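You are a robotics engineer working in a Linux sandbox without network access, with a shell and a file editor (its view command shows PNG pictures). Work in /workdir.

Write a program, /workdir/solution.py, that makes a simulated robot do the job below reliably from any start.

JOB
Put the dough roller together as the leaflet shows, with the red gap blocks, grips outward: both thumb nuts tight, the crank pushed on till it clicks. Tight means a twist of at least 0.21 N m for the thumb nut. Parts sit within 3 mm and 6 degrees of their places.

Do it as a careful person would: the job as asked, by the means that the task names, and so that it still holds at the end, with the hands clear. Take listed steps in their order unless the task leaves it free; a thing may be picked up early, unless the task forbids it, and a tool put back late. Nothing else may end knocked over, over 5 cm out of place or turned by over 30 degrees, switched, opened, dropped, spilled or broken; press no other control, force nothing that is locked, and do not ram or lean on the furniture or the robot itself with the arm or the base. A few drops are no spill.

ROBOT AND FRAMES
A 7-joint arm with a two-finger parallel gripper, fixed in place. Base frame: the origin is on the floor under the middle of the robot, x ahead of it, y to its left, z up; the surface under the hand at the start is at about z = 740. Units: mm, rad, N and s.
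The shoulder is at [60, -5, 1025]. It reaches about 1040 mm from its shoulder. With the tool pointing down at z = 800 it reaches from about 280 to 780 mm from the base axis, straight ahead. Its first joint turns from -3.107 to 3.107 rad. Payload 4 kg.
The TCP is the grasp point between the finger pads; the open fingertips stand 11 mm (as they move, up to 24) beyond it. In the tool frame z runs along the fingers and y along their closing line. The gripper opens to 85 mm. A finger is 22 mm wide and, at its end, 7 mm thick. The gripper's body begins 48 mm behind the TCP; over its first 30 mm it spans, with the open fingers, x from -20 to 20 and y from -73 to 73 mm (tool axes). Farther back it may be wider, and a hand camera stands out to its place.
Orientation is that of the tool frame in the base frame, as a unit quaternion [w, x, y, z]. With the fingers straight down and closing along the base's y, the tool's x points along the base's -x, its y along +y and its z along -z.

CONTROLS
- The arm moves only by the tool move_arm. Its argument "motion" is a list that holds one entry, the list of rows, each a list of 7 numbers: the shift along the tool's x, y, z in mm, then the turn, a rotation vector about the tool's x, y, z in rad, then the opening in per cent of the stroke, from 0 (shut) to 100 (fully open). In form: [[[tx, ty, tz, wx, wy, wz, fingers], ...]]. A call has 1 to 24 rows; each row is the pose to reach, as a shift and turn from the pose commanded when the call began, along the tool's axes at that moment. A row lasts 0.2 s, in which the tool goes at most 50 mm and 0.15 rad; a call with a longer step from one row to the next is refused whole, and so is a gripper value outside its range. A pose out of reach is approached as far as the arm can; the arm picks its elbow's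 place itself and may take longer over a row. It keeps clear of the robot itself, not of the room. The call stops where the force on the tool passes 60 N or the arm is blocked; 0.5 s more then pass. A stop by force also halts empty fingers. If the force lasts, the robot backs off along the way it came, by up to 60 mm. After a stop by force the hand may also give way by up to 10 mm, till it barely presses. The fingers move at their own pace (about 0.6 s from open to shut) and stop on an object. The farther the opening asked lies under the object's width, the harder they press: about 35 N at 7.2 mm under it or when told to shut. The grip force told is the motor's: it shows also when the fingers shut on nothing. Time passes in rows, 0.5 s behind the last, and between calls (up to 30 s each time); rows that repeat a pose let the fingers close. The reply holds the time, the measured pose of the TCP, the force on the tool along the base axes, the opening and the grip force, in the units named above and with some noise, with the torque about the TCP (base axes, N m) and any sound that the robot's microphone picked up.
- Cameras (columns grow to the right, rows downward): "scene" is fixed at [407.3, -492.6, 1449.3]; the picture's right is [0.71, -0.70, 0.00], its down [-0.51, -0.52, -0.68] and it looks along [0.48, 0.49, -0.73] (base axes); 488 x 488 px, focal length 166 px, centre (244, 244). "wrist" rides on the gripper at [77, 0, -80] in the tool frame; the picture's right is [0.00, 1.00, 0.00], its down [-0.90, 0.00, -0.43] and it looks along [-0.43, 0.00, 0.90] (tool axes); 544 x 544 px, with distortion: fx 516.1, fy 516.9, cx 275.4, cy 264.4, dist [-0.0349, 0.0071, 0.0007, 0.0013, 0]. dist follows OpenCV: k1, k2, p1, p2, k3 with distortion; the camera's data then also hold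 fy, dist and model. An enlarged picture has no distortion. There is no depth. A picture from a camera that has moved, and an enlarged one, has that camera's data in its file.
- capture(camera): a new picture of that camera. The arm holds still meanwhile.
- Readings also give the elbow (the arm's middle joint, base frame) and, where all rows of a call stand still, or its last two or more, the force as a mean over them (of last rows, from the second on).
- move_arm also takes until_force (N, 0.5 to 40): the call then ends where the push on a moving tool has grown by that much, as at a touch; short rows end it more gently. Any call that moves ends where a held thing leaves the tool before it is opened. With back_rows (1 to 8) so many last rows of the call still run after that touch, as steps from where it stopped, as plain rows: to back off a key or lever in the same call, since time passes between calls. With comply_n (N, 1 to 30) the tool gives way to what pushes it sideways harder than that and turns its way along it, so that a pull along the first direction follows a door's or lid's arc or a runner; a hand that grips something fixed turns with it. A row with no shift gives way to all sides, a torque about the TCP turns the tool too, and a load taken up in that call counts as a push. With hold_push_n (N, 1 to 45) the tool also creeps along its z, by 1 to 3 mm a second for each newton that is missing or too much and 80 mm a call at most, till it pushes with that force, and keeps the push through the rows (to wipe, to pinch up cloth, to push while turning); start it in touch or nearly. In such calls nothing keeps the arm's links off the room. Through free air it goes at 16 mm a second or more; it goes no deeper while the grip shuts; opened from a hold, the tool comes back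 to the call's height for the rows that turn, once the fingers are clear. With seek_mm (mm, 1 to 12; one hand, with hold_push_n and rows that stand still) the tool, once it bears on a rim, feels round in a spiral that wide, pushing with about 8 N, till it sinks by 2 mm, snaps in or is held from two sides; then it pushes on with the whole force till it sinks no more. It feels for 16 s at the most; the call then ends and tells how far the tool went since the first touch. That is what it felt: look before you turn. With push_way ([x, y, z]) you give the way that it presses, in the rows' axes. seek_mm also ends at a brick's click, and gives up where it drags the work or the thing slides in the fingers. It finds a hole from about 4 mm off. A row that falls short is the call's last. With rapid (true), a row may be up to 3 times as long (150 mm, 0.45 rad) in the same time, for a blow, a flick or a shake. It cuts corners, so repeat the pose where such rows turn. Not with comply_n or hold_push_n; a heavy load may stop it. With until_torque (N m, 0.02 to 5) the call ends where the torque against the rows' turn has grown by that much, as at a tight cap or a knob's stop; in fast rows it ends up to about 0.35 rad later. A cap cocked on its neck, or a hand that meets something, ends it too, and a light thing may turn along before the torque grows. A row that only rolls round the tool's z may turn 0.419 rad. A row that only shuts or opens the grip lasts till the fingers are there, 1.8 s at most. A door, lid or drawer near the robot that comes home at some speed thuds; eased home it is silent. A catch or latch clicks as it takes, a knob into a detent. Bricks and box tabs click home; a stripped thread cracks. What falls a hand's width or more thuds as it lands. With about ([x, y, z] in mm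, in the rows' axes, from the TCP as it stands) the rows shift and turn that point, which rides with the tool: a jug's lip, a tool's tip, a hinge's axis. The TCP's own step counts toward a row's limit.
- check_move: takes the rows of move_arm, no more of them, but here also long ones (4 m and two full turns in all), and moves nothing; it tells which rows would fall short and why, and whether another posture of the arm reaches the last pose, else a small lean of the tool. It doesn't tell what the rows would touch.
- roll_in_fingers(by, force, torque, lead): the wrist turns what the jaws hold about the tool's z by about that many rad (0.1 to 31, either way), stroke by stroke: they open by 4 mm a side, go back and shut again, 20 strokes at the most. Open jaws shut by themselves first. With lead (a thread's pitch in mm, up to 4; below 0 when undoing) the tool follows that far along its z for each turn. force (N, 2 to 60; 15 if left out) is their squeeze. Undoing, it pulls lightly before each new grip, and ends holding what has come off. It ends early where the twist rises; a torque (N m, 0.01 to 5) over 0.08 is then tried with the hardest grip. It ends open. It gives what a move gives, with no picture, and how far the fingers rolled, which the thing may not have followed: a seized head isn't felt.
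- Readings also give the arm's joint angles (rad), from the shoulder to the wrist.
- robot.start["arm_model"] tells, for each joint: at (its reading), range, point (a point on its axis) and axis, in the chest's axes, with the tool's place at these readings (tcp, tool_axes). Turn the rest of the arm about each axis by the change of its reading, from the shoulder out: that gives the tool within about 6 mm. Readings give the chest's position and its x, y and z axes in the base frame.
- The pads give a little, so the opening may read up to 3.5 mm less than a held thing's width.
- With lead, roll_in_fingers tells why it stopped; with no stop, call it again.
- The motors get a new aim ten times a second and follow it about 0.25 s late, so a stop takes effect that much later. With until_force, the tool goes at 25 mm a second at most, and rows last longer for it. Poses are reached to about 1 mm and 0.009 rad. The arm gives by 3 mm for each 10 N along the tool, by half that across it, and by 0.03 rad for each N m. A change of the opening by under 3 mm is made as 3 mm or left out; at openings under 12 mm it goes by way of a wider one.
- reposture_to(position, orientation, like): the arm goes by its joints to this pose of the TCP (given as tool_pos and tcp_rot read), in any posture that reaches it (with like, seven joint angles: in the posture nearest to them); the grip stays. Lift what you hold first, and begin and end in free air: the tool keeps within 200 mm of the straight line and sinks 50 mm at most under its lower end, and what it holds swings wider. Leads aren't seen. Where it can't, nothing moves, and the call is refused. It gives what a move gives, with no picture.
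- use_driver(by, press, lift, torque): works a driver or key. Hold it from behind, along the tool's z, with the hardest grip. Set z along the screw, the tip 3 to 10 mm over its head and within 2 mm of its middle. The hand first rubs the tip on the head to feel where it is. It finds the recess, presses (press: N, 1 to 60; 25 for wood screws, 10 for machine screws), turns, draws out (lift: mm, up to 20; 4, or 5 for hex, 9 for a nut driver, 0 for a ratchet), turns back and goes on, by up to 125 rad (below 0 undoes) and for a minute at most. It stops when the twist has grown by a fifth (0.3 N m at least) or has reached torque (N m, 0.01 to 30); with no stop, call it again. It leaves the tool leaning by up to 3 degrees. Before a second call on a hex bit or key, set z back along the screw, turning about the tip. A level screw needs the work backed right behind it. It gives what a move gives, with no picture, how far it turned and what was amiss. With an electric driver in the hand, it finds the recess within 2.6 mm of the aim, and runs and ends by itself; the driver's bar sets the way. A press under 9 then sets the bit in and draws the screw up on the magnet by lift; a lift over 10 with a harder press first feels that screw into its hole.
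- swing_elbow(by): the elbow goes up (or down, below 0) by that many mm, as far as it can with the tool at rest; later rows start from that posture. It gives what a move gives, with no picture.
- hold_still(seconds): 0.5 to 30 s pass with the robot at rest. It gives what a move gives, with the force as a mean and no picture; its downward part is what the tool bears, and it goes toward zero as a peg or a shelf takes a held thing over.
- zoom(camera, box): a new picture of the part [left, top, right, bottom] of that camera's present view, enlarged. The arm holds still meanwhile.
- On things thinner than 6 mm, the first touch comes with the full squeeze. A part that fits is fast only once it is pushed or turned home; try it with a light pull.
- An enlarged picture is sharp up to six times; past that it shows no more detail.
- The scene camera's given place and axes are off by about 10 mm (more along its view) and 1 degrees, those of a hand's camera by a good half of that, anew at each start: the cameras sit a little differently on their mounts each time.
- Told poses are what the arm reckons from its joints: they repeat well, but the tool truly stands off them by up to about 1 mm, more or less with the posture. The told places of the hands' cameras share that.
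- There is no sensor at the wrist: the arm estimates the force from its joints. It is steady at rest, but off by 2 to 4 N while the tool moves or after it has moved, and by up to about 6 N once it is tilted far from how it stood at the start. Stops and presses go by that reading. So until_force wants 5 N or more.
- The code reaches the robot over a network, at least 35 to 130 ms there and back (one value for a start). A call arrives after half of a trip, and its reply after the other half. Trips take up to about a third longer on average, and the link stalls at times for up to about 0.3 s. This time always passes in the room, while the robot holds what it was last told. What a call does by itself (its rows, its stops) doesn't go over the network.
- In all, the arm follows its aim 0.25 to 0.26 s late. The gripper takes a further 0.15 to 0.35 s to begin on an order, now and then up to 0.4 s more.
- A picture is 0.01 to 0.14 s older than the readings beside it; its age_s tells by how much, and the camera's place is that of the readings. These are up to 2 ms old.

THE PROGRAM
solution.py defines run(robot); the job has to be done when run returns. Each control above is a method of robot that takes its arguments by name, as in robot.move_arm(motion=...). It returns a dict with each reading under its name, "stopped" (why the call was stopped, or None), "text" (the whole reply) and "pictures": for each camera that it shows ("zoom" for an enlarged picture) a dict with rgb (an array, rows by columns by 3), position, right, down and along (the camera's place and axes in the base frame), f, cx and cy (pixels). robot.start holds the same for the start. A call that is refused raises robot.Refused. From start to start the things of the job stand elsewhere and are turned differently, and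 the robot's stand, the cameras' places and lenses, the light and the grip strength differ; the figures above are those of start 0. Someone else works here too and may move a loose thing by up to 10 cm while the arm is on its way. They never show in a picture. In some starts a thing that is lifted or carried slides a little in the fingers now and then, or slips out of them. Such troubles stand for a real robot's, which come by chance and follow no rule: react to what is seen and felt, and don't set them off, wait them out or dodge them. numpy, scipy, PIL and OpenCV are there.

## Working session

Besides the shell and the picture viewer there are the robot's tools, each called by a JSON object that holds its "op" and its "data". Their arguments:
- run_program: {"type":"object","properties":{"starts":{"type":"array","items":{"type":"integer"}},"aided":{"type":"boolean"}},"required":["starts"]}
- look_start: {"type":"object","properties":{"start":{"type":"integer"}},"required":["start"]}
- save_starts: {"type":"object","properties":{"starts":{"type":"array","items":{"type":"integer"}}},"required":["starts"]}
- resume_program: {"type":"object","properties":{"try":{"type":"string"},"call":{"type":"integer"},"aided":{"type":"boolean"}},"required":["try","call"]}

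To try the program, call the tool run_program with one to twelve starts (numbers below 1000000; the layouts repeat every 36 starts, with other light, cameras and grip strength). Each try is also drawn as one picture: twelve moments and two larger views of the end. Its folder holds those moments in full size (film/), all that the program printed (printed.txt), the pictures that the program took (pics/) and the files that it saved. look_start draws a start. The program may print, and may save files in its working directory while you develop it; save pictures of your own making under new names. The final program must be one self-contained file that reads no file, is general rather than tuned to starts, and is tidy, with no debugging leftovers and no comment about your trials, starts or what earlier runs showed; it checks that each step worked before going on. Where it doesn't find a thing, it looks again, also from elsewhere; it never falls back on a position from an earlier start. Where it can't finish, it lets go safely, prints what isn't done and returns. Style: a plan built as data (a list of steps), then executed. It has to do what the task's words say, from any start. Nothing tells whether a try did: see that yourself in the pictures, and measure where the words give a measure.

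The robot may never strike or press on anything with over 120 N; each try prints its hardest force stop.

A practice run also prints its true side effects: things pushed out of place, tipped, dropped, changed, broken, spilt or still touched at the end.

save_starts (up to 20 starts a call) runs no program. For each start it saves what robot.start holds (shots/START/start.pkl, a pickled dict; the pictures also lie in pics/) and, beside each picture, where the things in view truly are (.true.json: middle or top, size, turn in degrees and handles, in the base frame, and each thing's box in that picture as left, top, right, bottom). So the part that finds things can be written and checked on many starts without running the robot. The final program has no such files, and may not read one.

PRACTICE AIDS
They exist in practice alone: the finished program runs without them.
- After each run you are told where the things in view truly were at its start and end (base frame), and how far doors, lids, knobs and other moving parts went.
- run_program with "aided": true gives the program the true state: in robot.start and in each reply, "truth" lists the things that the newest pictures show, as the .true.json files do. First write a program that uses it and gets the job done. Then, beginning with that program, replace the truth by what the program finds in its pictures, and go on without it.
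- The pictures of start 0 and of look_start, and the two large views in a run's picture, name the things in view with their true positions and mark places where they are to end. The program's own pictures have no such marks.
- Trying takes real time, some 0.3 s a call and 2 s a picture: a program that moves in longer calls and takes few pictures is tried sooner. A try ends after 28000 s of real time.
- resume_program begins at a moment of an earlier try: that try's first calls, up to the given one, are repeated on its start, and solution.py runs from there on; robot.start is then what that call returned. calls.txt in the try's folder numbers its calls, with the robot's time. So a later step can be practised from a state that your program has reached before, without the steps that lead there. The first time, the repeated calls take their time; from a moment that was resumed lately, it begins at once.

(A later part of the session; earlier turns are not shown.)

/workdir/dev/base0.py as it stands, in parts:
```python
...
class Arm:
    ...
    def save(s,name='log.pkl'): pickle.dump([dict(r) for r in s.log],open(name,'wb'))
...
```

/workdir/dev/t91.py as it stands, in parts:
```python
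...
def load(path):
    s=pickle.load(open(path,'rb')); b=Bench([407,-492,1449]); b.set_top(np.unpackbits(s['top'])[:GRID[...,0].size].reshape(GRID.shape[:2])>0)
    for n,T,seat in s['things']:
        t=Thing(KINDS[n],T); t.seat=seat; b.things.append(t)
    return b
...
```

{"op": "run_program", "data": {"starts": [252,253,254,255,256,257,258,259,260,261,262,263]}}

```text
start 252: the program ran to its end; ended at 1003 s after 525 calls; force stops 0; side effects: none; picture: runs/043_start252/film.png
truly, at the start (base frame, mm): dough roller frame middle [535.0, -82.0, 813.0], turned 77.0 degrees; steel roller middle [664.0, -340.0, 768.0], turned 0.0 degrees; wooden roller middle [589.0, -350.0, 768.0], turned 0.0 degrees; feed table middle [437.0, -354.0, 770.0], turned -38.0 degrees; red gap block middle [454.0, 133.0, 764.0], turned 53.0 degrees; red gap block middle [555.0, 111.0, 750.0], turned 170.0 degrees; top bridge middle [452.0, 262.0, 765.0], turned -83.0 degrees; thumb nut middle [687.0, 147.0, 757.0], turned -149.0 degrees; thumb nut middle [628.0, 68.0, 747.0], turned 101.0 degrees; roller crank middle [554.0, 247.0, 761.0], turned -178.0 degrees; dough roller leaflet middle [305.0, -63.0, 873.0], turned 92.0 degrees; crank board middle [570.0, 244.0, 745.0], turned 92.0 degrees; blue gap block middle [614.0, 277.0, 763.0], turned -88.0 degrees; blue gap block middle [612.0, 334.0, 763.0], turned 92.0 degrees
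truly, at the end (base frame, mm): dough roller frame middle [535.0, -82.0, 813.0], turned 77.0 degrees; steel roller middle [520.0, -69.0, 800.0], turned -13.0 degrees; wooden roller middle [519.0, -79.0, 840.0], turned 167.0 degrees; feed table middle [570.0, -90.0, 793.0], turned 77.0 degrees; red gap block middle [500.0, -158.0, 820.0], turned -103.0 degrees; red gap block middle [536.0, 1.0, 820.0], turned 78.0 degrees; top bridge middle [518.0, -78.0, 861.0], turned -103.0 degrees; thumb nut middle [482.0, -147.0, 877.0], turned 120.0 degrees; thumb nut middle [554.0, -9.0, 877.0], turned 68.0 degrees; roller crank middle [543.0, 38.0, 781.0], turned 168.0 degrees; crank board middle [570.0, 244.0, 745.0], turned 92.0 degrees; dough roller leaflet middle [305.0, -63.0, 873.0], turned 92.0 degrees

start 253: the program ran to its end; ended at 1130 s after 597 calls; force stops 0; side effects: none; picture: runs/043_start253/film.png
truly, at the start (base frame, mm): dough roller frame middle [649.0, -40.0, 813.0], turned 86.0 degrees; steel roller middle [664.0, -295.0, 768.0], turned 3.0 degrees; wooden roller middle [590.0, -309.0, 768.0], turned 4.0 degrees; feed table middle [545.0, -407.0, 768.0], turned -53.0 degrees; red gap block middle [548.0, 403.0, 764.0], turned -164.0 degrees; red gap block middle [651.0, 357.0, 764.0], turned 154.0 degrees; top bridge middle [427.0, 382.0, 760.0], turned -74.0 degrees; thumb nut middle [657.0, 197.0, 757.0], turned -162.0 degrees; thumb nut middle [706.0, 123.0, 747.0], turned -68.0 degrees; roller crank middle [552.0, 306.0, 761.0], turned -177.0 degrees; dough roller leaflet middle [302.0, -9.0, 873.0], turned 92.0 degrees; crank board middle [568.0, 303.0, 745.0], turned 93.0 degrees; blue gap block middle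 [611.0, 336.0, 763.0], turned -87.0 degrees
truly, at the end (base frame, mm): dough roller frame middle [649.0, -40.0, 813.0], turned 86.0 degrees; steel roller middle [632.0, -29.0, 800.0], turned -4.0 degrees; wooden roller middle [632.0, -39.0, 840.0], turned 176.0 degrees; feed table middle [684.0, -42.0, 793.0], turned 86.0 degrees; red gap block middle [626.0, -121.0, 820.0], turned -94.0 degrees; red gap block middle [636.0, 43.0, 820.0], turned 86.0 degrees; top bridge middle [631.0, -38.0, 861.0], turned -94.0 degrees; thumb nut middle [607.0, -112.0, 877.0], turned 178.0 degrees; thumb nut middle [656.0, 35.0, 877.0], turned -72.0 degrees; roller crank middle [638.0, 80.0, 781.0], turned 177.0 degrees; crank board middle [568.0, 303.0, 745.0], turned 93.0 degrees; dough roller leaflet middle [302.0, -9.0, 873.0], turned 92.0 degrees
Setback with the wooden roller: the wooden roller didn't come along.
Setback with the feed table: the held thing left the tool.

start 254: the program ran to its end; ended at 937 s after 476 calls; force stops 0; side effects: none; picture: runs/043_start254/film.png
truly, at the start (base frame, mm): dough roller frame middle [538.0, -65.0, 813.0], turned -64.0 degrees; steel roller middle [664.0, -387.0, 768.0], turned 0.0 degrees; wooden roller middle [589.0, -398.0, 768.0], turned 0.0 degrees; feed table middle [470.0, -425.0, 789.0], turned -170.0 degrees; red gap block middle [489.0, 243.0, 764.0], turned -111.0 degrees; red gap block middle [573.0, 256.0, 764.0], turned 79.0 degrees; top bridge middle [404.0, 223.0, 755.0], turned 88.0 degrees; thumb nut middle [651.0, 87.0, 757.0], turned -91.0 degrees; thumb nut middle [708.0, 42.0, 747.0], turned 173.0 degrees; roller crank middle [555.0, 183.0, 761.0], turned 180.0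 degrees; dough roller leaflet middle [298.0, -119.0, 873.0], turned 90.0 degrees; crank board middle [570.0, 180.0, 745.0], turned 90.0 degrees; blue gap block middle [615.0, 211.0, 763.0], turned -90.0 degrees; blue gap block middle [615.0, 269.0, 763.0], turned 90.0 degrees
truly, at the end (base frame, mm): dough roller frame middle [538.0, -65.0, 813.0], turned -64.0 degrees; steel roller middle [558.0, -65.0, 800.0], turned -154.0 degrees; wooden roller middle [553.0, -57.0, 840.0], turned 26.0 degrees; feed table middle [506.0, -81.0, 793.0], turned -64.0 degrees; red gap block middle [590.0, -131.0, 820.0], turned -64.0 degrees; top bridge middle [554.0, -57.0, 861.0], turned -64.0 degrees; thumb nut middle [569.0, -133.0, 877.0], turned -143.0 degrees; thumb nut middle [539.0, 19.0, 877.0], turned -113.0 degrees; roller crank middle [607.0, -164.0, 781.0], turned 29.0 degrees; roller board middle [569.0, -388.0, 755.0], turned 90.0 degrees; dough roller leaflet middle [298.0, -119.0, 873.0], turned 90.0 degrees

start 255: the program ran to its end; ended at 1083 s after 576 calls; force stops 0; side effects: none; picture: runs/043_start255/film.png
truly, at the start (base frame, mm): dough roller frame middle [617.0, 70.0, 813.0], turned 177.0 degrees; steel roller middle [710.0, -230.0, 768.0], turned -2.0 degrees; wooden roller middle [635.0, -238.0, 768.0], turned -2.0 degrees; feed table middle [485.0, -284.0, 789.0], turned 76.0 degrees; red gap block middle [597.0, 244.0, 764.0], turned 146.0 degrees; red gap block middle [666.0, 237.0, 764.0], turned 128.0 degrees; top bridge middle [500.0, 380.0, 760.0], turned -80.0 degrees; thumb nut middle [716.0, 181.0, 747.0], turned 24.0 degrees; roller crank middle [605.0, 333.0, 761.0], turned 180.0 degrees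; crank board middle [620.0, 330.0, 745.0], turned 90.0 degrees; dough roller leaflet middle [352.0, 12.0, 873.0], turned 89.0 degrees; blue gap block middle [665.0, 361.0, 763.0], turned -90.0 degrees; blue gap block middle [665.0, 419.0, 763.0], turned 90.0 degrees
truly, at the end (base frame, mm): dough roller frame middle [617.0, 70.0, 813.0], turned 177.0 degrees; steel roller middle [606.0, 52.0, 800.0], turned 87.0 degrees; wooden roller middle [616.0, 53.0, 840.0], turned 87.0 degrees; feed table middle [619.0, 105.0, 793.0], turned 177.0 degrees; red gap block middle [535.0, 56.0, 820.0], turned 177.0 degrees; top bridge middle [615.0, 52.0, 861.0], turned 177.0 degrees; thumb nut middle [542.0, 76.0, 877.0], turned -103.0 degrees; thumb nut middle [690.0, 29.0, 877.0], turned 132.0 degrees; roller crank middle [497.0, 58.0, 781.0], turned 87.0 degrees; dough roller leaflet middle [352.0, 12.0, 873.0], turned 89.0 degrees; crank board middle [620.0, 330.0, 745.0], turned 90.0 degrees; roller board middle [616.0, -227.0, 755.0], turned 88.0 degrees
Setback with the thumb nut: the thumb nut is no longer where it was.

start 256: the program ran to its end; ended at 917 s after 482 calls; force stops 0; side effects: none; picture: runs/043_start256/film.png
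truly, at the start (base frame, mm): dough roller frame middle [528.0, 7.0, 813.0], turned -122.0 degrees; steel roller middle [664.0, -240.0, 768.0], turned 0.0 degrees; wooden roller middle [589.0, -250.0, 768.0], turned 0.0 degrees; feed table middle [476.0, -309.0, 789.0], turned -15.0 degrees; red gap block middle [542.0, 244.0, 764.0], turned 63.0 degrees; red gap block middle [660.0, 400.0, 764.0], turned -69.0 degrees; top bridge middle [472.0, 330.0, 765.0], turned 90.0 degrees; thumb nut middle [734.0, 184.0, 747.0], turned -34.0 degrees; thumb nut middle [680.0, 294.0, 757.0], turned -44.0 degrees; roller crank middle [555.0, 333.0, 761.0], turned 180.0 degrees; dough roller leaflet middle [305.0, 40.0, 873.0], turned 90.0 degrees; crank board middle [570.0, 330.0, 745.0], turned 90.0 degrees; blue gap block middle [615.0, 361.0, 763.0], turned -90.0 degrees; blue gap block middle [615.0, 419.0, 763.0], turned 90.0 degrees
truly, at the end (base frame, mm): dough roller frame middle [528.0, 7.0, 813.0], turned -122.0 degrees; steel roller middle [538.0, -11.0, 800.0], turned 148.0 degrees; wooden roller middle [543.0, -3.0, 840.0], turned 148.0 degrees; feed table middle [498.0, 26.0, 793.0], turned 58.0 degrees; red gap block middle [500.0, -72.0, 820.0], turned -122.0 degrees; red gap block middle [586.0, 67.0, 820.0], turned 58.0 degrees; top bridge middle [543.0, -3.0, 861.0], turned 58.0 degrees; thumb nut middle [486.0, -55.0, 877.0], turned -143.0 degrees; thumb nut middle [600.0, 51.0, 877.0], turned -98.0 degrees; roller crank middle [480.0, -103.0, 781.0], turned 147.0 degrees; roller board middle [567.0, -240.0, 755.0], turned 90.0 degrees; dough roller leaflet middle [305.0, 40.0, 873.0], turned 90.0 degrees

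start 257: the program ran to its end; ended at 957 s after 511 calls; force stops 0; side effects: none; picture: runs/043_start257/film.png
truly, at the start (base frame, mm): dough roller frame middle [613.0, -135.0, 813.0], turned 76.0 degrees; steel roller middle [714.0, -390.0, 768.0], turned 0.0 degrees; wooden roller middle [639.0, -400.0, 768.0], turned 0.0 degrees; feed table middle [506.0, -345.0, 789.0], turned -106.0 degrees; red gap block middle [617.0, 51.0, 750.0], turned 44.0 degrees; red gap block middle [617.0, 256.0, 764.0], turned -112.0 degrees; top bridge middle [472.0, 228.0, 760.0], turned -145.0 degrees; thumb nut middle [736.0, 192.0, 757.0], turned -97.0 degrees; thumb nut middle [701.0, 28.0, 747.0], turned 122.0 degrees; roller crank middle [605.0, 183.0, 761.0], turned 180.0 degrees; dough roller leaflet middle [355.0, -110.0, 873.0], turned 90.0 degrees; crank board middle [620.0, 180.0, 745.0], turned 90.0 degrees; blue gap block middle [665.0, 211.0, 763.0], turned -90.0 degrees
truly, at the end (base frame, mm): dough roller frame middle [613.0, -135.0, 813.0], turned 76.0 degrees; steel roller middle [597.0, -122.0, 800.0], turned -14.0 degrees; wooden roller middle [595.0, -131.0, 840.0], turned -14.0 degrees; feed table middle [647.0, -143.0, 793.0], turned -104.0 degrees; top bridge middle [595.0, -130.0, 861.0], turned 76.0 degrees; thumb nut middle [559.0, -199.0, 877.0], turned -108.0 degrees; thumb nut middle [633.0, -63.0, 877.0], turned 144.0 degrees; roller crank middle [623.0, -15.0, 781.0], turned -14.0 degrees; crank board middle [620.0, 180.0, 745.0], turned 90.0 degrees; blue gap block middle [665.0, 269.0, 763.0], turned 90.0 degrees; dough roller leaflet middle [355.0, -110.0, 873.0], turned 90.0 degrees

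start 258: the program ran to its end; ended at 1264 s after 740 calls; force stops 0; side effects: none; picture: runs/043_start258/film.png
truly, at the start (base frame, mm): dough roller frame middle [612.0, -80.0, 813.0], turned -93.0 degrees; steel roller middle [713.0, -352.0, 768.0], turned 2.0 degrees; wooden roller middle [639.0, -364.0, 768.0], turned 2.0 degrees; feed table middle [560.0, -301.0, 789.0], turned -107.0 degrees; red gap block middle [661.0, 154.0, 764.0], turned -93.0 degrees; red gap block middle [549.0, 95.0, 750.0], turned 22.0 degrees; top bridge middle [523.0, 250.0, 765.0], turned 87.0 degrees; thumb nut middle [773.0, 175.0, 747.0], turned 87.0 degrees; thumb nut middle [695.0, 202.0, 757.0], turned 165.0 degrees; roller crank middle [605.0, 250.0, 761.0], turned 177.0 degrees; crank board middle [621.0, 246.0, 745.0], turned 87.0 degrees; blue gap block middle [667.0, 275.0, 763.0], turned -93.0 degrees; blue gap block middle [670.0, 332.0, 763.0], turned 87.0 degrees; dough roller leaflet middle [355.0, -68.0, 873.0], turned 92.0 degrees
truly, at the end (base frame, mm): dough roller frame middle [612.0, -80.0, 813.0], turned -93.0 degrees; steel roller middle [629.0, -91.0, 800.0], turned 177.0 degrees; wooden roller middle [629.0, -81.0, 840.0], turned -3.0 degrees; feed table middle [577.0, -78.0, 793.0], turned -93.0 degrees; red gap block middle [625.0, -163.0, 820.0], turned -93.0 degrees; top bridge middle [630.0, -81.0, 861.0], turned -93.0 degrees; thumb nut middle [653.0, -7.0, 877.0], turned 111.0 degrees; thumb nut middle [605.0, -155.0, 877.0], turned 124.0 degrees; roller crank middle [624.0, -200.0, 781.0], turned -3.0 degrees; roller board middle [620.0, -355.0, 755.0], turned 92.0 degrees; dough roller leaflet middle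 [355.0, -68.0, 873.0], turned 92.0 degrees
Setback with the red block: the red block is no longer where it was.
Setback with the red block: the held thing left the tool.

start 259: the program ran to its end; ended at 980 s after 491 calls; force stops 0; side effects: none; picture: runs/043_start259/film.png
truly, at the start (base frame, mm): dough roller frame middle [602.0, -52.0, 813.0], turned 178.0 degrees; steel roller middle [711.0, -340.0, 768.0], turned -4.0 degrees; wooden roller middle [635.0, -345.0, 768.0], turned -4.0 degrees; feed table middle [485.0, -368.0, 775.0], turned 178.0 degrees; red gap block middle [602.0, 85.0, 750.0], turned -22.0 degrees; red gap block middle [722.0, 311.0, 764.0], turned 7.0 degrees; top bridge middle [513.0, 236.0, 765.0], turned 89.0 degrees; roller crank middle [596.0, 239.0, 761.0], turned 179.0 degrees; dough roller leaflet middle [355.0, -60.0, 873.0], turned 90.0 degrees; roller board middle [617.0, -333.0, 755.0], turned 86.0 degrees
truly, at the end (base frame, mm): dough roller frame middle [602.0, -52.0, 813.0], turned 178.0 degrees; steel roller middle [592.0, -69.0, 800.0], turned 88.0 degrees; wooden roller middle [602.0, -70.0, 840.0], turned 88.0 degrees; feed table middle [603.0, -16.0, 793.0], turned 178.0 degrees; red gap block middle [520.0, -66.0, 820.0], turned 178.0 degrees; top bridge middle [601.0, -70.0, 861.0], turned -2.0 degrees; thumb nut middle [676.0, -92.0, 877.0], turned 112.0 degrees; thumb nut middle [527.0, -47.0, 877.0], turned -155.0 degrees; roller crank middle [483.0, -65.0, 781.0], turned 87.0 degrees; dough roller leaflet middle [353.0, -60.0, 873.0], turned 90.0 degrees; crank board middle [611.0, 235.0, 745.0], turned 89.0 degrees; roller board middle [616.0, -333.0, 755.0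], turned 86.0 degrees

start 260: the program ran to its end; ended at 986 s after 530 calls; force stops 0; side effects: none; picture: runs/043_start260/film.png
truly, at the start (base frame, mm): dough roller frame middle [628.0, -52.0, 813.0], turned 21.0 degrees; steel roller middle [714.0, -340.0, 768.0], turned 0.0 degrees; wooden roller middle [639.0, -350.0, 768.0], turned 0.0 degrees; feed table middle [491.0, -410.0, 784.0], turned 51.0 degrees; red gap block middle [633.0, 159.0, 764.0], turned 135.0 degrees; red gap block middle [745.0, 270.0, 764.0], turned 96.0 degrees; top bridge middle [506.0, 175.0, 760.0], turned 88.0 degrees; thumb nut middle [824.0, 66.0, 747.0], turned -18.0 degrees; thumb nut middle [714.0, 168.0, 757.0], turned -159.0 degrees; roller crank middle [604.0, 233.0, 761.0], turned 180.0 degrees; crank board middle [620.0, 230.0, 745.0], turned 90.0 degrees; dough roller leaflet middle [355.0, -60.0, 873.0], turned 90.0 degrees; blue gap block middle [665.0, 261.0, 763.0], turned -90.0 degrees; blue gap block middle [665.0, 319.0, 763.0], turned 90.0 degrees
truly, at the end (base frame, mm): dough roller frame middle [628.0, -52.0, 813.0], turned 21.0 degrees; steel roller middle [631.0, -31.0, 800.0], turned -69.0 degrees; wooden roller middle [622.0, -36.0, 840.0], turned 111.0 degrees; feed table middle [640.0, -85.0, 793.0], turned 21.0 degrees; red gap block middle [698.0, -6.0, 820.0], turned 21.0 degrees; red gap block middle [545.0, -64.0, 820.0], turned -159.0 degrees; top bridge middle [621.0, -36.0, 861.0], turned 21.0 degrees; thumb nut middle [698.0, -27.0, 877.0], turned -42.0 degrees; thumb nut middle [544.0, -44.0, 877.0], turned 145.0 degrees; roller crank middle [733.0, 8.0, 781.0], turned 112.0 degrees; crank board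 middle [620.0, 230.0, 745.0], turned 90.0 degrees; dough roller leaflet middle [355.0, -60.0, 873.0], turned 90.0 degrees

start 261: the program ran to its end; ended at 998 s after 548 calls; force stops 0; side effects: none; picture: runs/043_start261/film.png
truly, at the start (base frame, mm): dough roller frame middle [661.0, 84.0, 813.0], turned -90.0 degrees; steel roller middle [538.0, 409.0, 768.0], turned 178.0 degrees; wooden roller middle [613.0, 416.0, 768.0], turned 178.0 degrees; feed table middle [754.0, 297.0, 762.0], turned -97.0 degrees; red gap block middle [514.0, -239.0, 764.0], turned -169.0 degrees; red gap block middle [647.0, -82.0, 764.0], turned -111.0 degrees; top bridge middle [732.0, -165.0, 765.0], turned -90.0 degrees; thumb nut middle [558.0, -115.0, 757.0], turned -104.0 degrees; thumb nut middle [475.0, -121.0, 747.0], turned 149.0 degrees; roller crank middle [650.0, -169.0, 761.0], turned 0.0 degrees; blue gap block middle [590.0, -255.0, 763.0], turned -90.0 degrees; blue gap block middle [589.0, -197.0, 763.0], turned 90.0 degrees
truly, at the end (base frame, mm): dough roller frame middle [660.0, 84.0, 813.0], turned -90.0 degrees; steel roller middle [678.0, 75.0, 800.0], turned -180.0 degrees; wooden roller middle [679.0, 85.0, 840.0], turned 180.0 degrees; feed table middle [625.0, 84.0, 793.0], turned -90.0 degrees; red gap block middle [678.0, 3.0, 820.0], turned -90.0 degrees; top bridge middle [678.0, 85.0, 861.0], turned 90.0 degrees; thumb nut middle [658.0, 9.0, 877.0], turned -157.0 degrees; thumb nut middle [698.0, 159.0, 877.0], turned 148.0 degrees; roller crank middle [677.0, -35.0, 781.0], turned 180.0 degrees; crank board middle [634.0, -165.0, 745.0], turned -90.0 degrees; dough roller leaflet middle [899.0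, 129.0, 873.0], turned -91.0 degrees
Setback with the red block: the fingers missed the red block.

start 262: the program ran to its end; ended at 929 s after 467 calls; force stops 0; side effects: none; picture: runs/043_start262/film.png
truly, at the start (base frame, mm): dough roller frame middle [608.0, 31.0, 813.0], turned -173.0 degrees; steel roller middle [713.0, -273.0, 768.0], turned -4.0 degrees; wooden roller middle [637.0, -278.0, 768.0], turned -4.0 degrees; feed table middle [556.0, -220.0, 789.0], turned 81.0 degrees; red gap block middle [600.0, 251.0, 764.0], turned -25.0 degrees; top bridge middle [507.0, 335.0, 765.0], turned 90.0 degrees; thumb nut middle [710.0, 183.0, 747.0], turned 39.0 degrees; roller crank middle [598.0, 350.0, 761.0], turned 180.0 degrees; dough roller leaflet middle [347.0, 5.0, 873.0], turned 90.0 degrees; roller board middle [619.0, -266.0, 755.0], turned 86.0 degrees
truly, at the end (base frame, mm): dough roller frame middle [608.0, 31.0, 813.0], turned -173.0 degrees; steel roller middle [601.0, 13.0, 800.0], turned 97.0 degrees; wooden roller middle [610.0, 14.0, 840.0], turned 97.0 degrees; feed table middle [603.0, 66.0, 793.0], turned -172.0 degrees; red gap block middle [529.0, 4.0, 820.0], turned -173.0 degrees; top bridge middle [611.0, 14.0, 861.0], turned 8.0 degrees; thumb nut middle [687.0, 4.0, 877.0], turned 78.0 degrees; thumb nut middle [533.0, 24.0, 877.0], turned -38.0 degrees; roller crank middle [492.0, -1.0, 781.0], turned 96.0 degrees; dough roller leaflet middle [347.0, 5.0, 873.0], turned 90.0 degrees; roller board middle [618.0, -266.0, 755.0], turned 86.0 degrees

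start 263: the program ran to its end; ended at 1298 s after 781 calls; force stops 0; side effects: none; picture: runs/043_start263/film.png
truly, at the start (base frame, mm): dough roller frame middle [610.0, -66.0, 813.0], turned 166.0 degrees; steel roller middle [661.0, -340.0, 768.0], turned -1.0 degrees; wooden roller middle [586.0, -349.0, 768.0], turned -1.0 degrees; feed table middle [468.0, -360.0, 789.0], turned -105.0 degrees; red gap block middle [592.0, 111.0, 764.0], turned 161.0 degrees; red gap block middle [511.0, 140.0, 764.0], turned -90.0 degrees; top bridge middle [426.0, 286.0, 760.0], turned 118.0 degrees; thumb nut middle [728.0, 88.0, 747.0], turned -167.0 degrees; thumb nut middle [664.0, 211.0, 757.0], turned 66.0 degrees; roller crank middle [544.0, 228.0, 761.0], turned 180.0 degrees; crank board middle [559.0, 224.0, 745.0], turned 90.0 degrees; blue gap block middle [605.0, 255.0, 763.0], turned -90.0 degrees; dough roller leaflet middle [305.0, -60.0, 873.0], turned 90.0 degrees; blue gap block middle [605.0, 313.0, 763.0], turned 90.0 degrees
truly, at the end (base frame, mm): dough roller frame middle [610.0, -66.0, 813.0], turned 166.0 degrees; steel roller middle [596.0, -81.0, 800.0], turned 76.0 degrees; wooden roller middle [605.0, -83.0, 840.0], turned 76.0 degrees; feed table middle [618.0, -31.0, 793.0], turned -14.0 degrees; top bridge middle [605.0, -83.0, 861.0], turned -14.0 degrees; thumb nut middle [538.0, -46.0, 877.0], turned -180.0 degrees; thumb nut middle [674.0, -120.0, 877.0], turned -165.0 degrees; roller crank middle [489.0, -55.0, 781.0], turned -94.0 degrees; blue gap block middle [605.0, 255.0, 763.0], turned -90.0 degrees; blue gap block middle [605.0, 313.0, 763.0], turned 90.0 degrees; crank board middle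 [559.0, 224.0, 745.0], turned 90.0 degrees
Setback with the thumb nut: the held thing left the tool.
```

```bash
cd /workdir; cp solution.py dev/final_e57.py; cmp solution.py runs/043_start263/solution.py && echo same; python - <<'EOF'
import glob,cv2,numpy as np
ims=[]
for s in (257,263):
    calls=open(f'runs/043_start{s}/calls.txt').read().split('\n')
    rolls=[int(l.split()[0]) for l in calls if 'roll_in' in l]
    pics=sorted(glob.glob(f'runs/043_start{s}/pics/*_zoom.png')); n=[int(p.split('/')[-1][:3]) for p in pics]
    pick=[p for p,k in zip(pics,n) if k>rolls[2]][:2]+[p for p,k in zip(pics,n) if k>rolls[-1]][:2]+pics[-1:]
    print(s,rolls,[p[-12:-9] for p in pick])
    ims.append(np.hstack([cv2.resize(cv2.imread(p),(280,280),interpolation=cv2.INTER_AREA) for p in pick]))
cv2.imwrite('/tmp/m.png',np.vstack(ims))
EOF
ls runs/043_start259/pics | head -3; grep -c "leant" runs/043_*/calls.txt | tr '\n' ' '
```

```text
same
257 [353, 354, 355, 397, 398, 399] ['359', '363', '402', '406', '558']
263 [485, 486, 487, 635, 636, 637] ['492', '498', '642', '648', '836']
000_scene.json
000_scene.png
000_wrist.json
runs/043_start252/calls.txt:0 runs/043_start253/calls.txt:0 runs/043_start254/calls.txt:0 runs/043_start255/calls.txt:0 runs/043_start256/calls.txt:0 runs/043_start257/calls.txt:0 runs/043_start258/calls.txt:0 runs/043_start259/calls.txt:0 runs/043_start260/calls.txt:0 runs/043_start261/calls.txt:0 runs/043_start262/calls.txt:0 runs/043_start263/calls.txt:0 
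```

View /tmp/m.png

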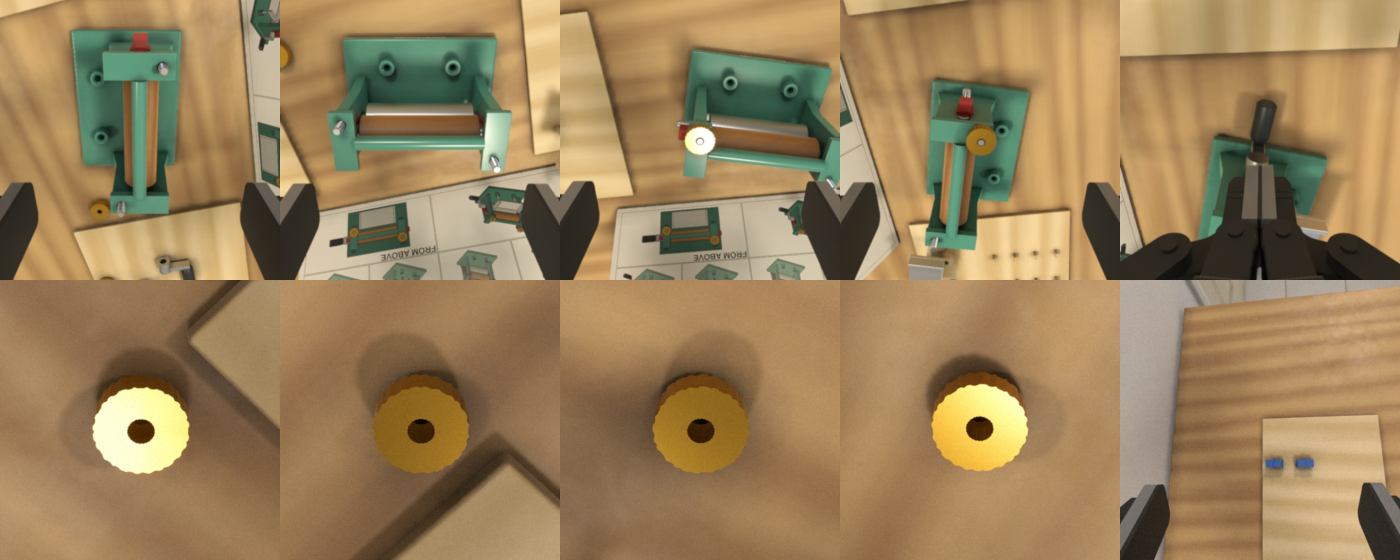

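```bash
cd /workdir; python - <<'EOF'
import glob,cv2,json,numpy as np
pics=sorted(glob.glob('runs/043_start263/pics/*_zoom.png')); print(len(pics), sum('zoom' in l for l in open('runs/043_start263/calls.txt')))
near=[]
for p in pics:
    j=json.load(open(p[:-3]+'json')); pos,al=np.array(j['position']),np.array(j['along'])
    hit=pos+al*(840-pos[2])/al[2]
    if np.linalg.norm(hit[:2]-(605,-83))<110 and pos[2]<1200: near.append(p)
print([p[-12:-9] for p in near])
pick=near[-10:]
ims=[cv2.resize(cv2.imread(p),(260,260),interpolation=cv2.INTER_AREA) for p in pick]
cv2.imwrite('/tmp/m.png',np.vstack([np.hstack(ims[:5]),np.hstack(ims[5:])]))
EOF
```

```text
111 111
['043', '049', '056', '069', '102', '111', '118', '147', '157', '167', '202', '206', '210', '215', '219', '223', '228', '237', '243', '272', '281', '285', '321', '329', '333', '365', '369', '372', '377', '383', '526', '540', '545', '668', '672', '676', '680', '697', '702', '735', '746', '752', '785']
```

View /tmp/m.png

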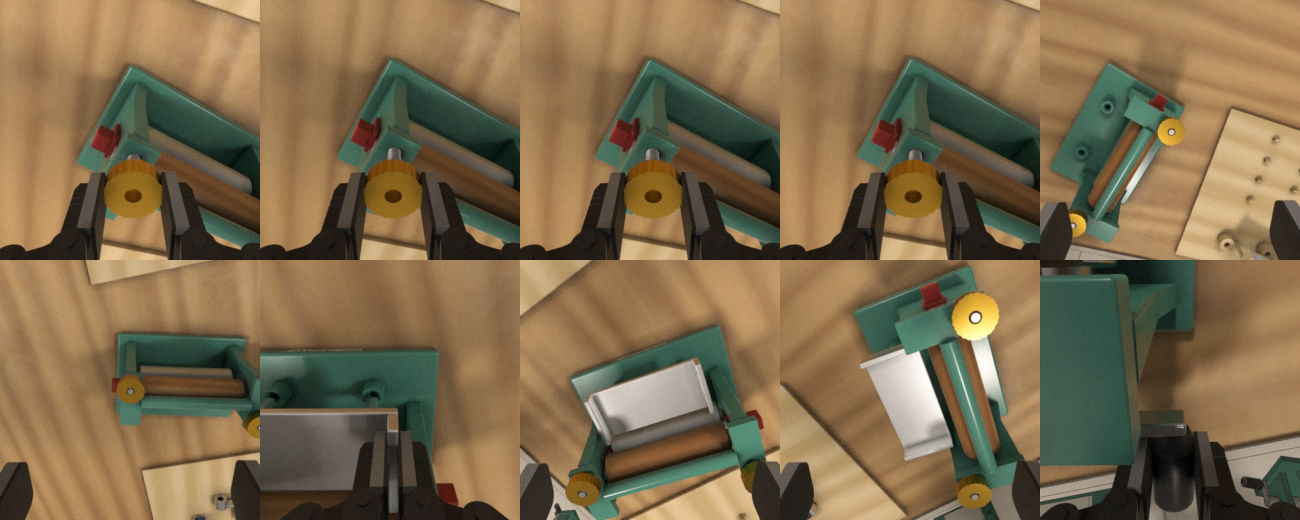

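```bash
cd /workdir && cmp solution.py dev/final_e57.py && echo same && python -m py_compile solution.py && wc -l solution.py && grep -n "open(\|pickle\|truth\|imwrite\|\.save(" solution.py; ls; ls -d */*043* */*263* 2>/dev/null | head -30
```

```text
same
2141 solution.py
__pycache__
dev
pics
runs
shots
solution.py
src
start0
runs/043_start252
runs/043_start253
runs/043_start254
runs/043_start255
runs/043_start256
runs/043_start257
runs/043_start258
runs/043_start259
runs/043_start260
runs/043_start261
runs/043_start262
runs/043_start263
runs/043_start263
```

```bash
cd /workdir/runs/043_start263 && ls . film && ls pics | grep png | tail -25 && tail -30 printed.txt
```

```text
.:
calls.txt
film
film.png
pics
printed.txt
solution.py

film:
00_0s.png
01_33s.png
02_97s.png
03_141s.png
04_195s.png
05_271s.png
06_335s.png
07_463s.png
08_701s.png
09_898s.png
10_1135s.png
11_1298s.png
668_zoom.png
672_zoom.png
676_zoom.png
680_zoom.png
697_zoom.png
702_zoom.png
708_zoom.png
712_zoom.png
719_zoom.png
735_zoom.png
746_zoom.png
752_zoom.png
756_zoom.png
762_zoom.png
773_zoom.png
785_zoom.png
795_zoom.png
801_zoom.png
808_zoom.png
816_zoom.png
819_zoom.png
825_zoom.png
829_zoom.png
833_zoom.png
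836_zoom.png
Setback with the thumb nut: the held thing left the tool.
```

View /workdir/runs/043_start263/film.png

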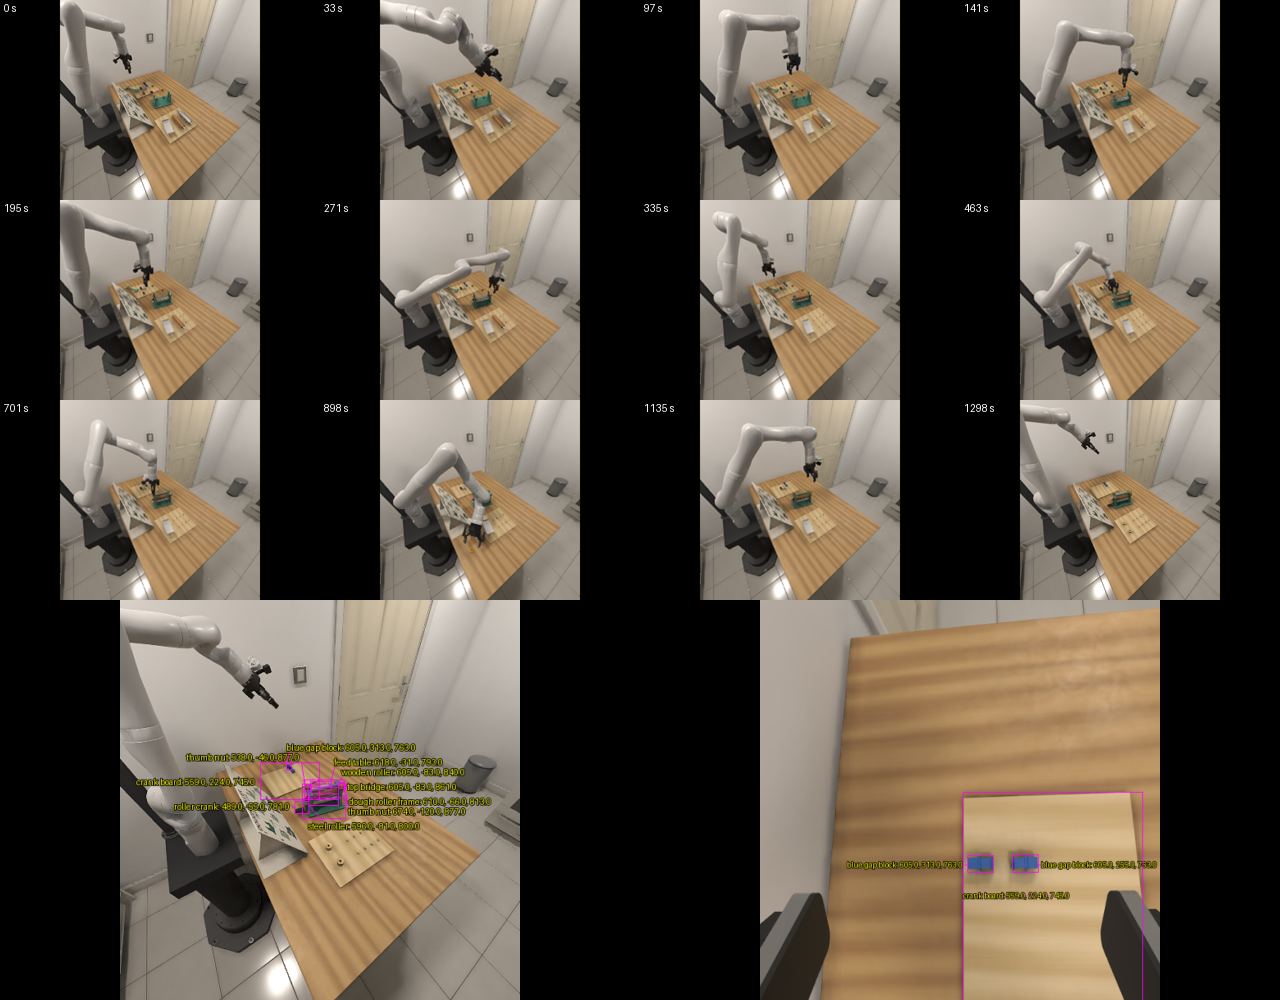

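```bash
cd /workdir/runs/043_start263 && python -c "
from PIL import Image, ImageDraw
import glob,os
fs=sorted(glob.glob('pics/*.png'))
print(len(fs))
fs=fs[-42:]
W=270
im=Image.new('RGB',(W*7,W*6))
for i,f in enumerate(fs):
    a=Image.open(f).convert('RGB').resize((W,W))
    ImageDraw.Draw(a).text((3,3),os.path.basename(f),fill=(255,255,0))
    im.paste(a,((i%7)*W,(i//7)*W))
im.save('/tmp/m263.png')
"
```

```text
113
```

View /tmp/m263.png

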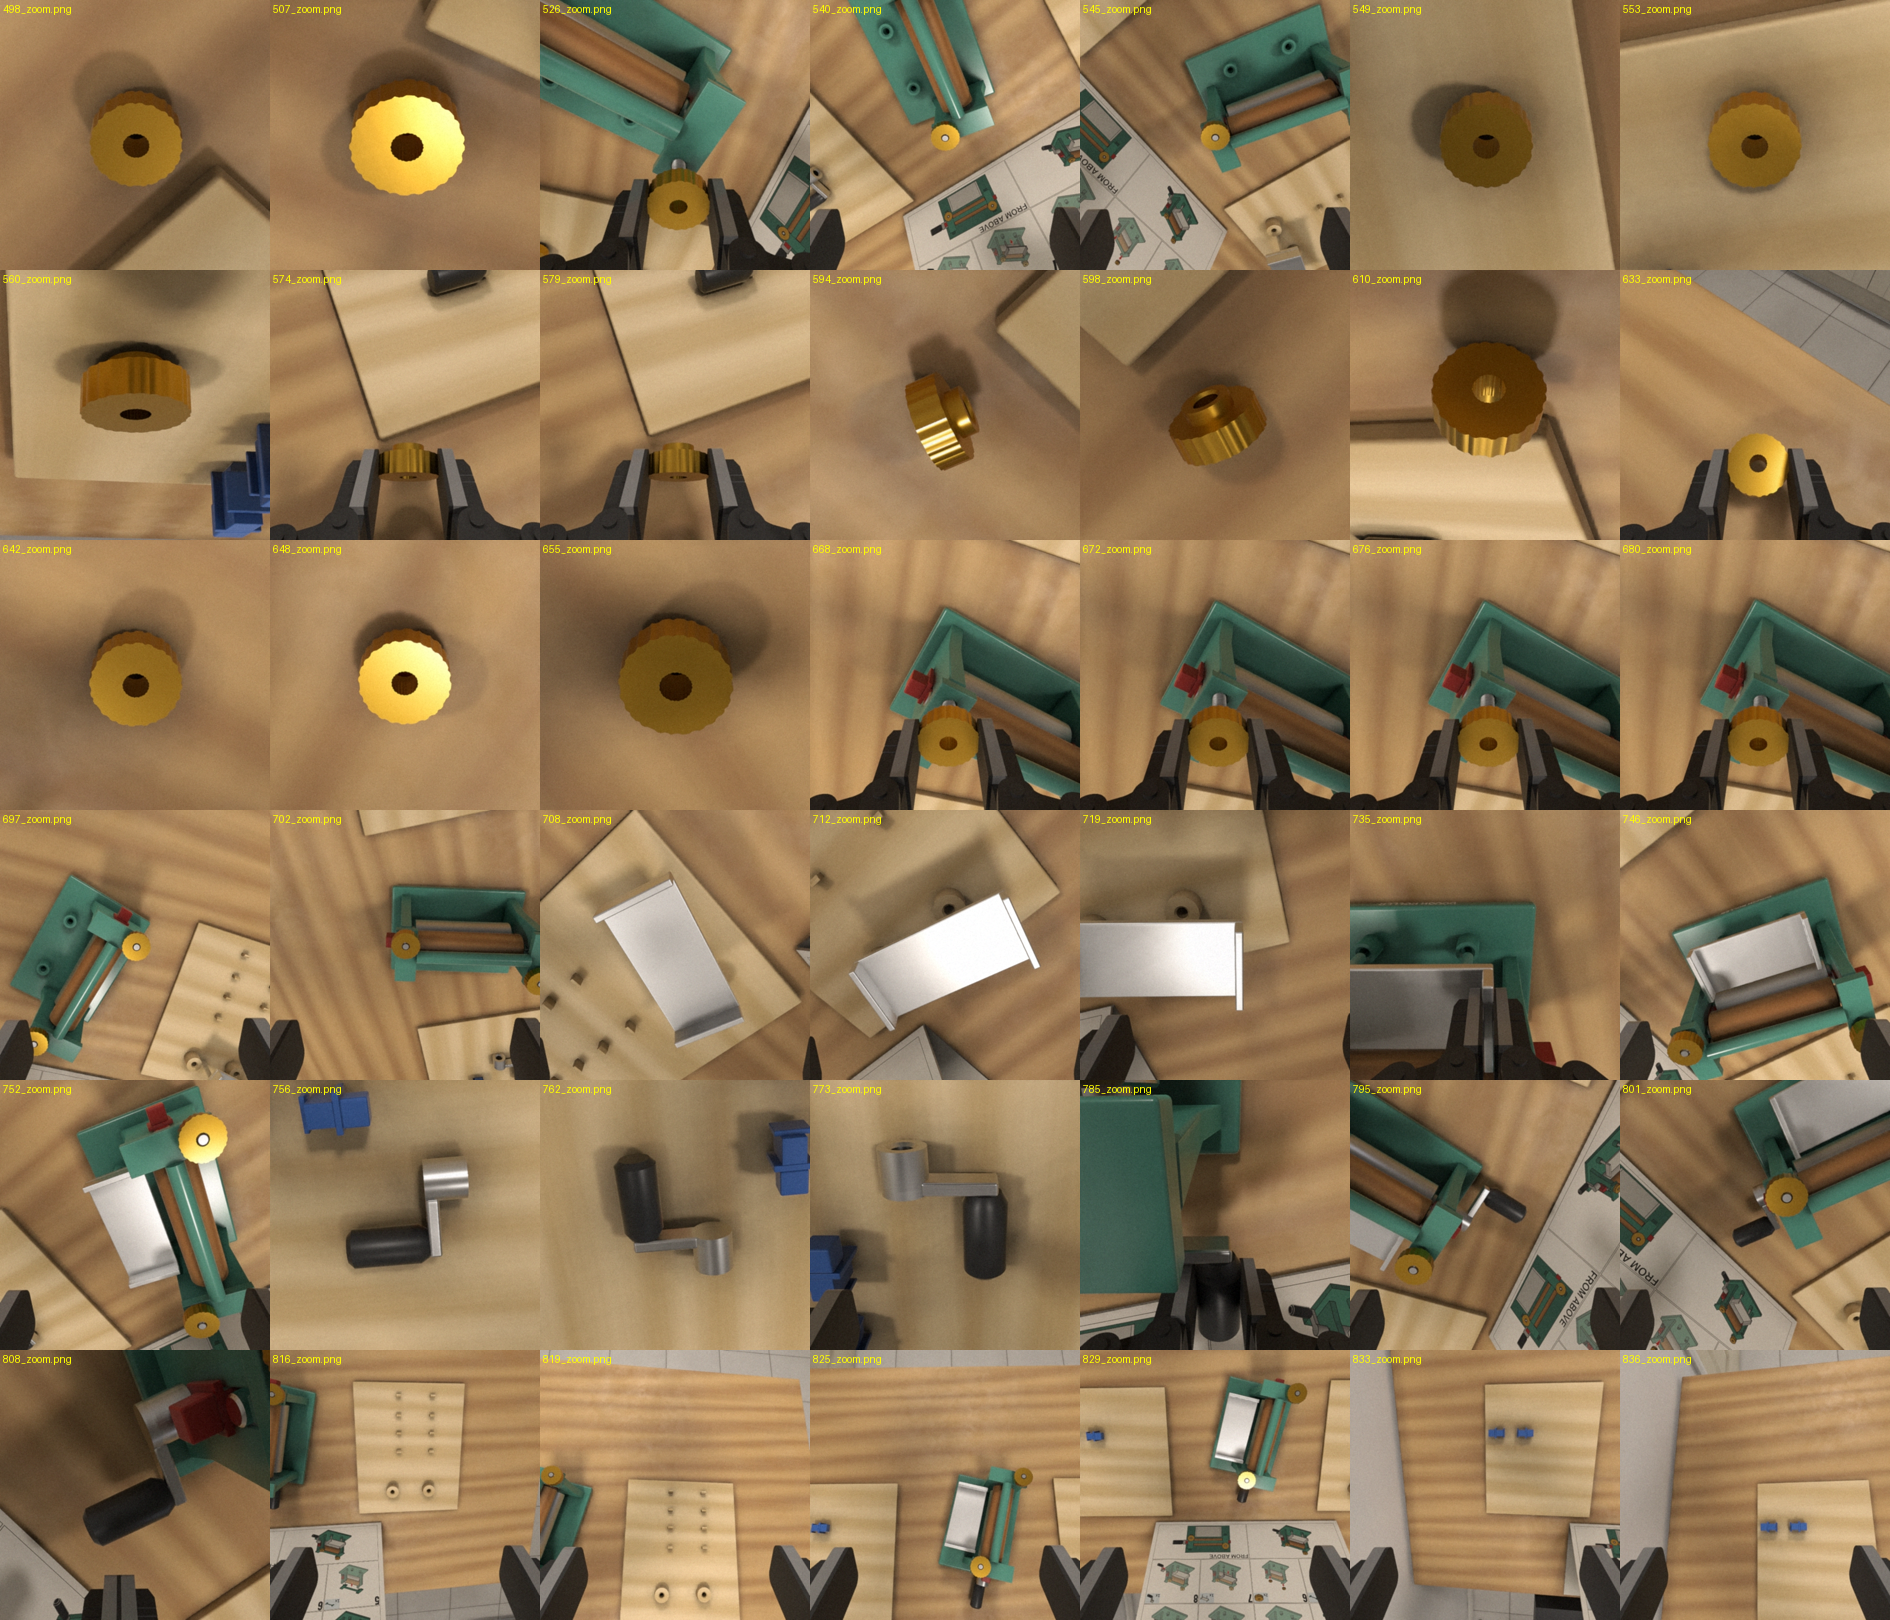

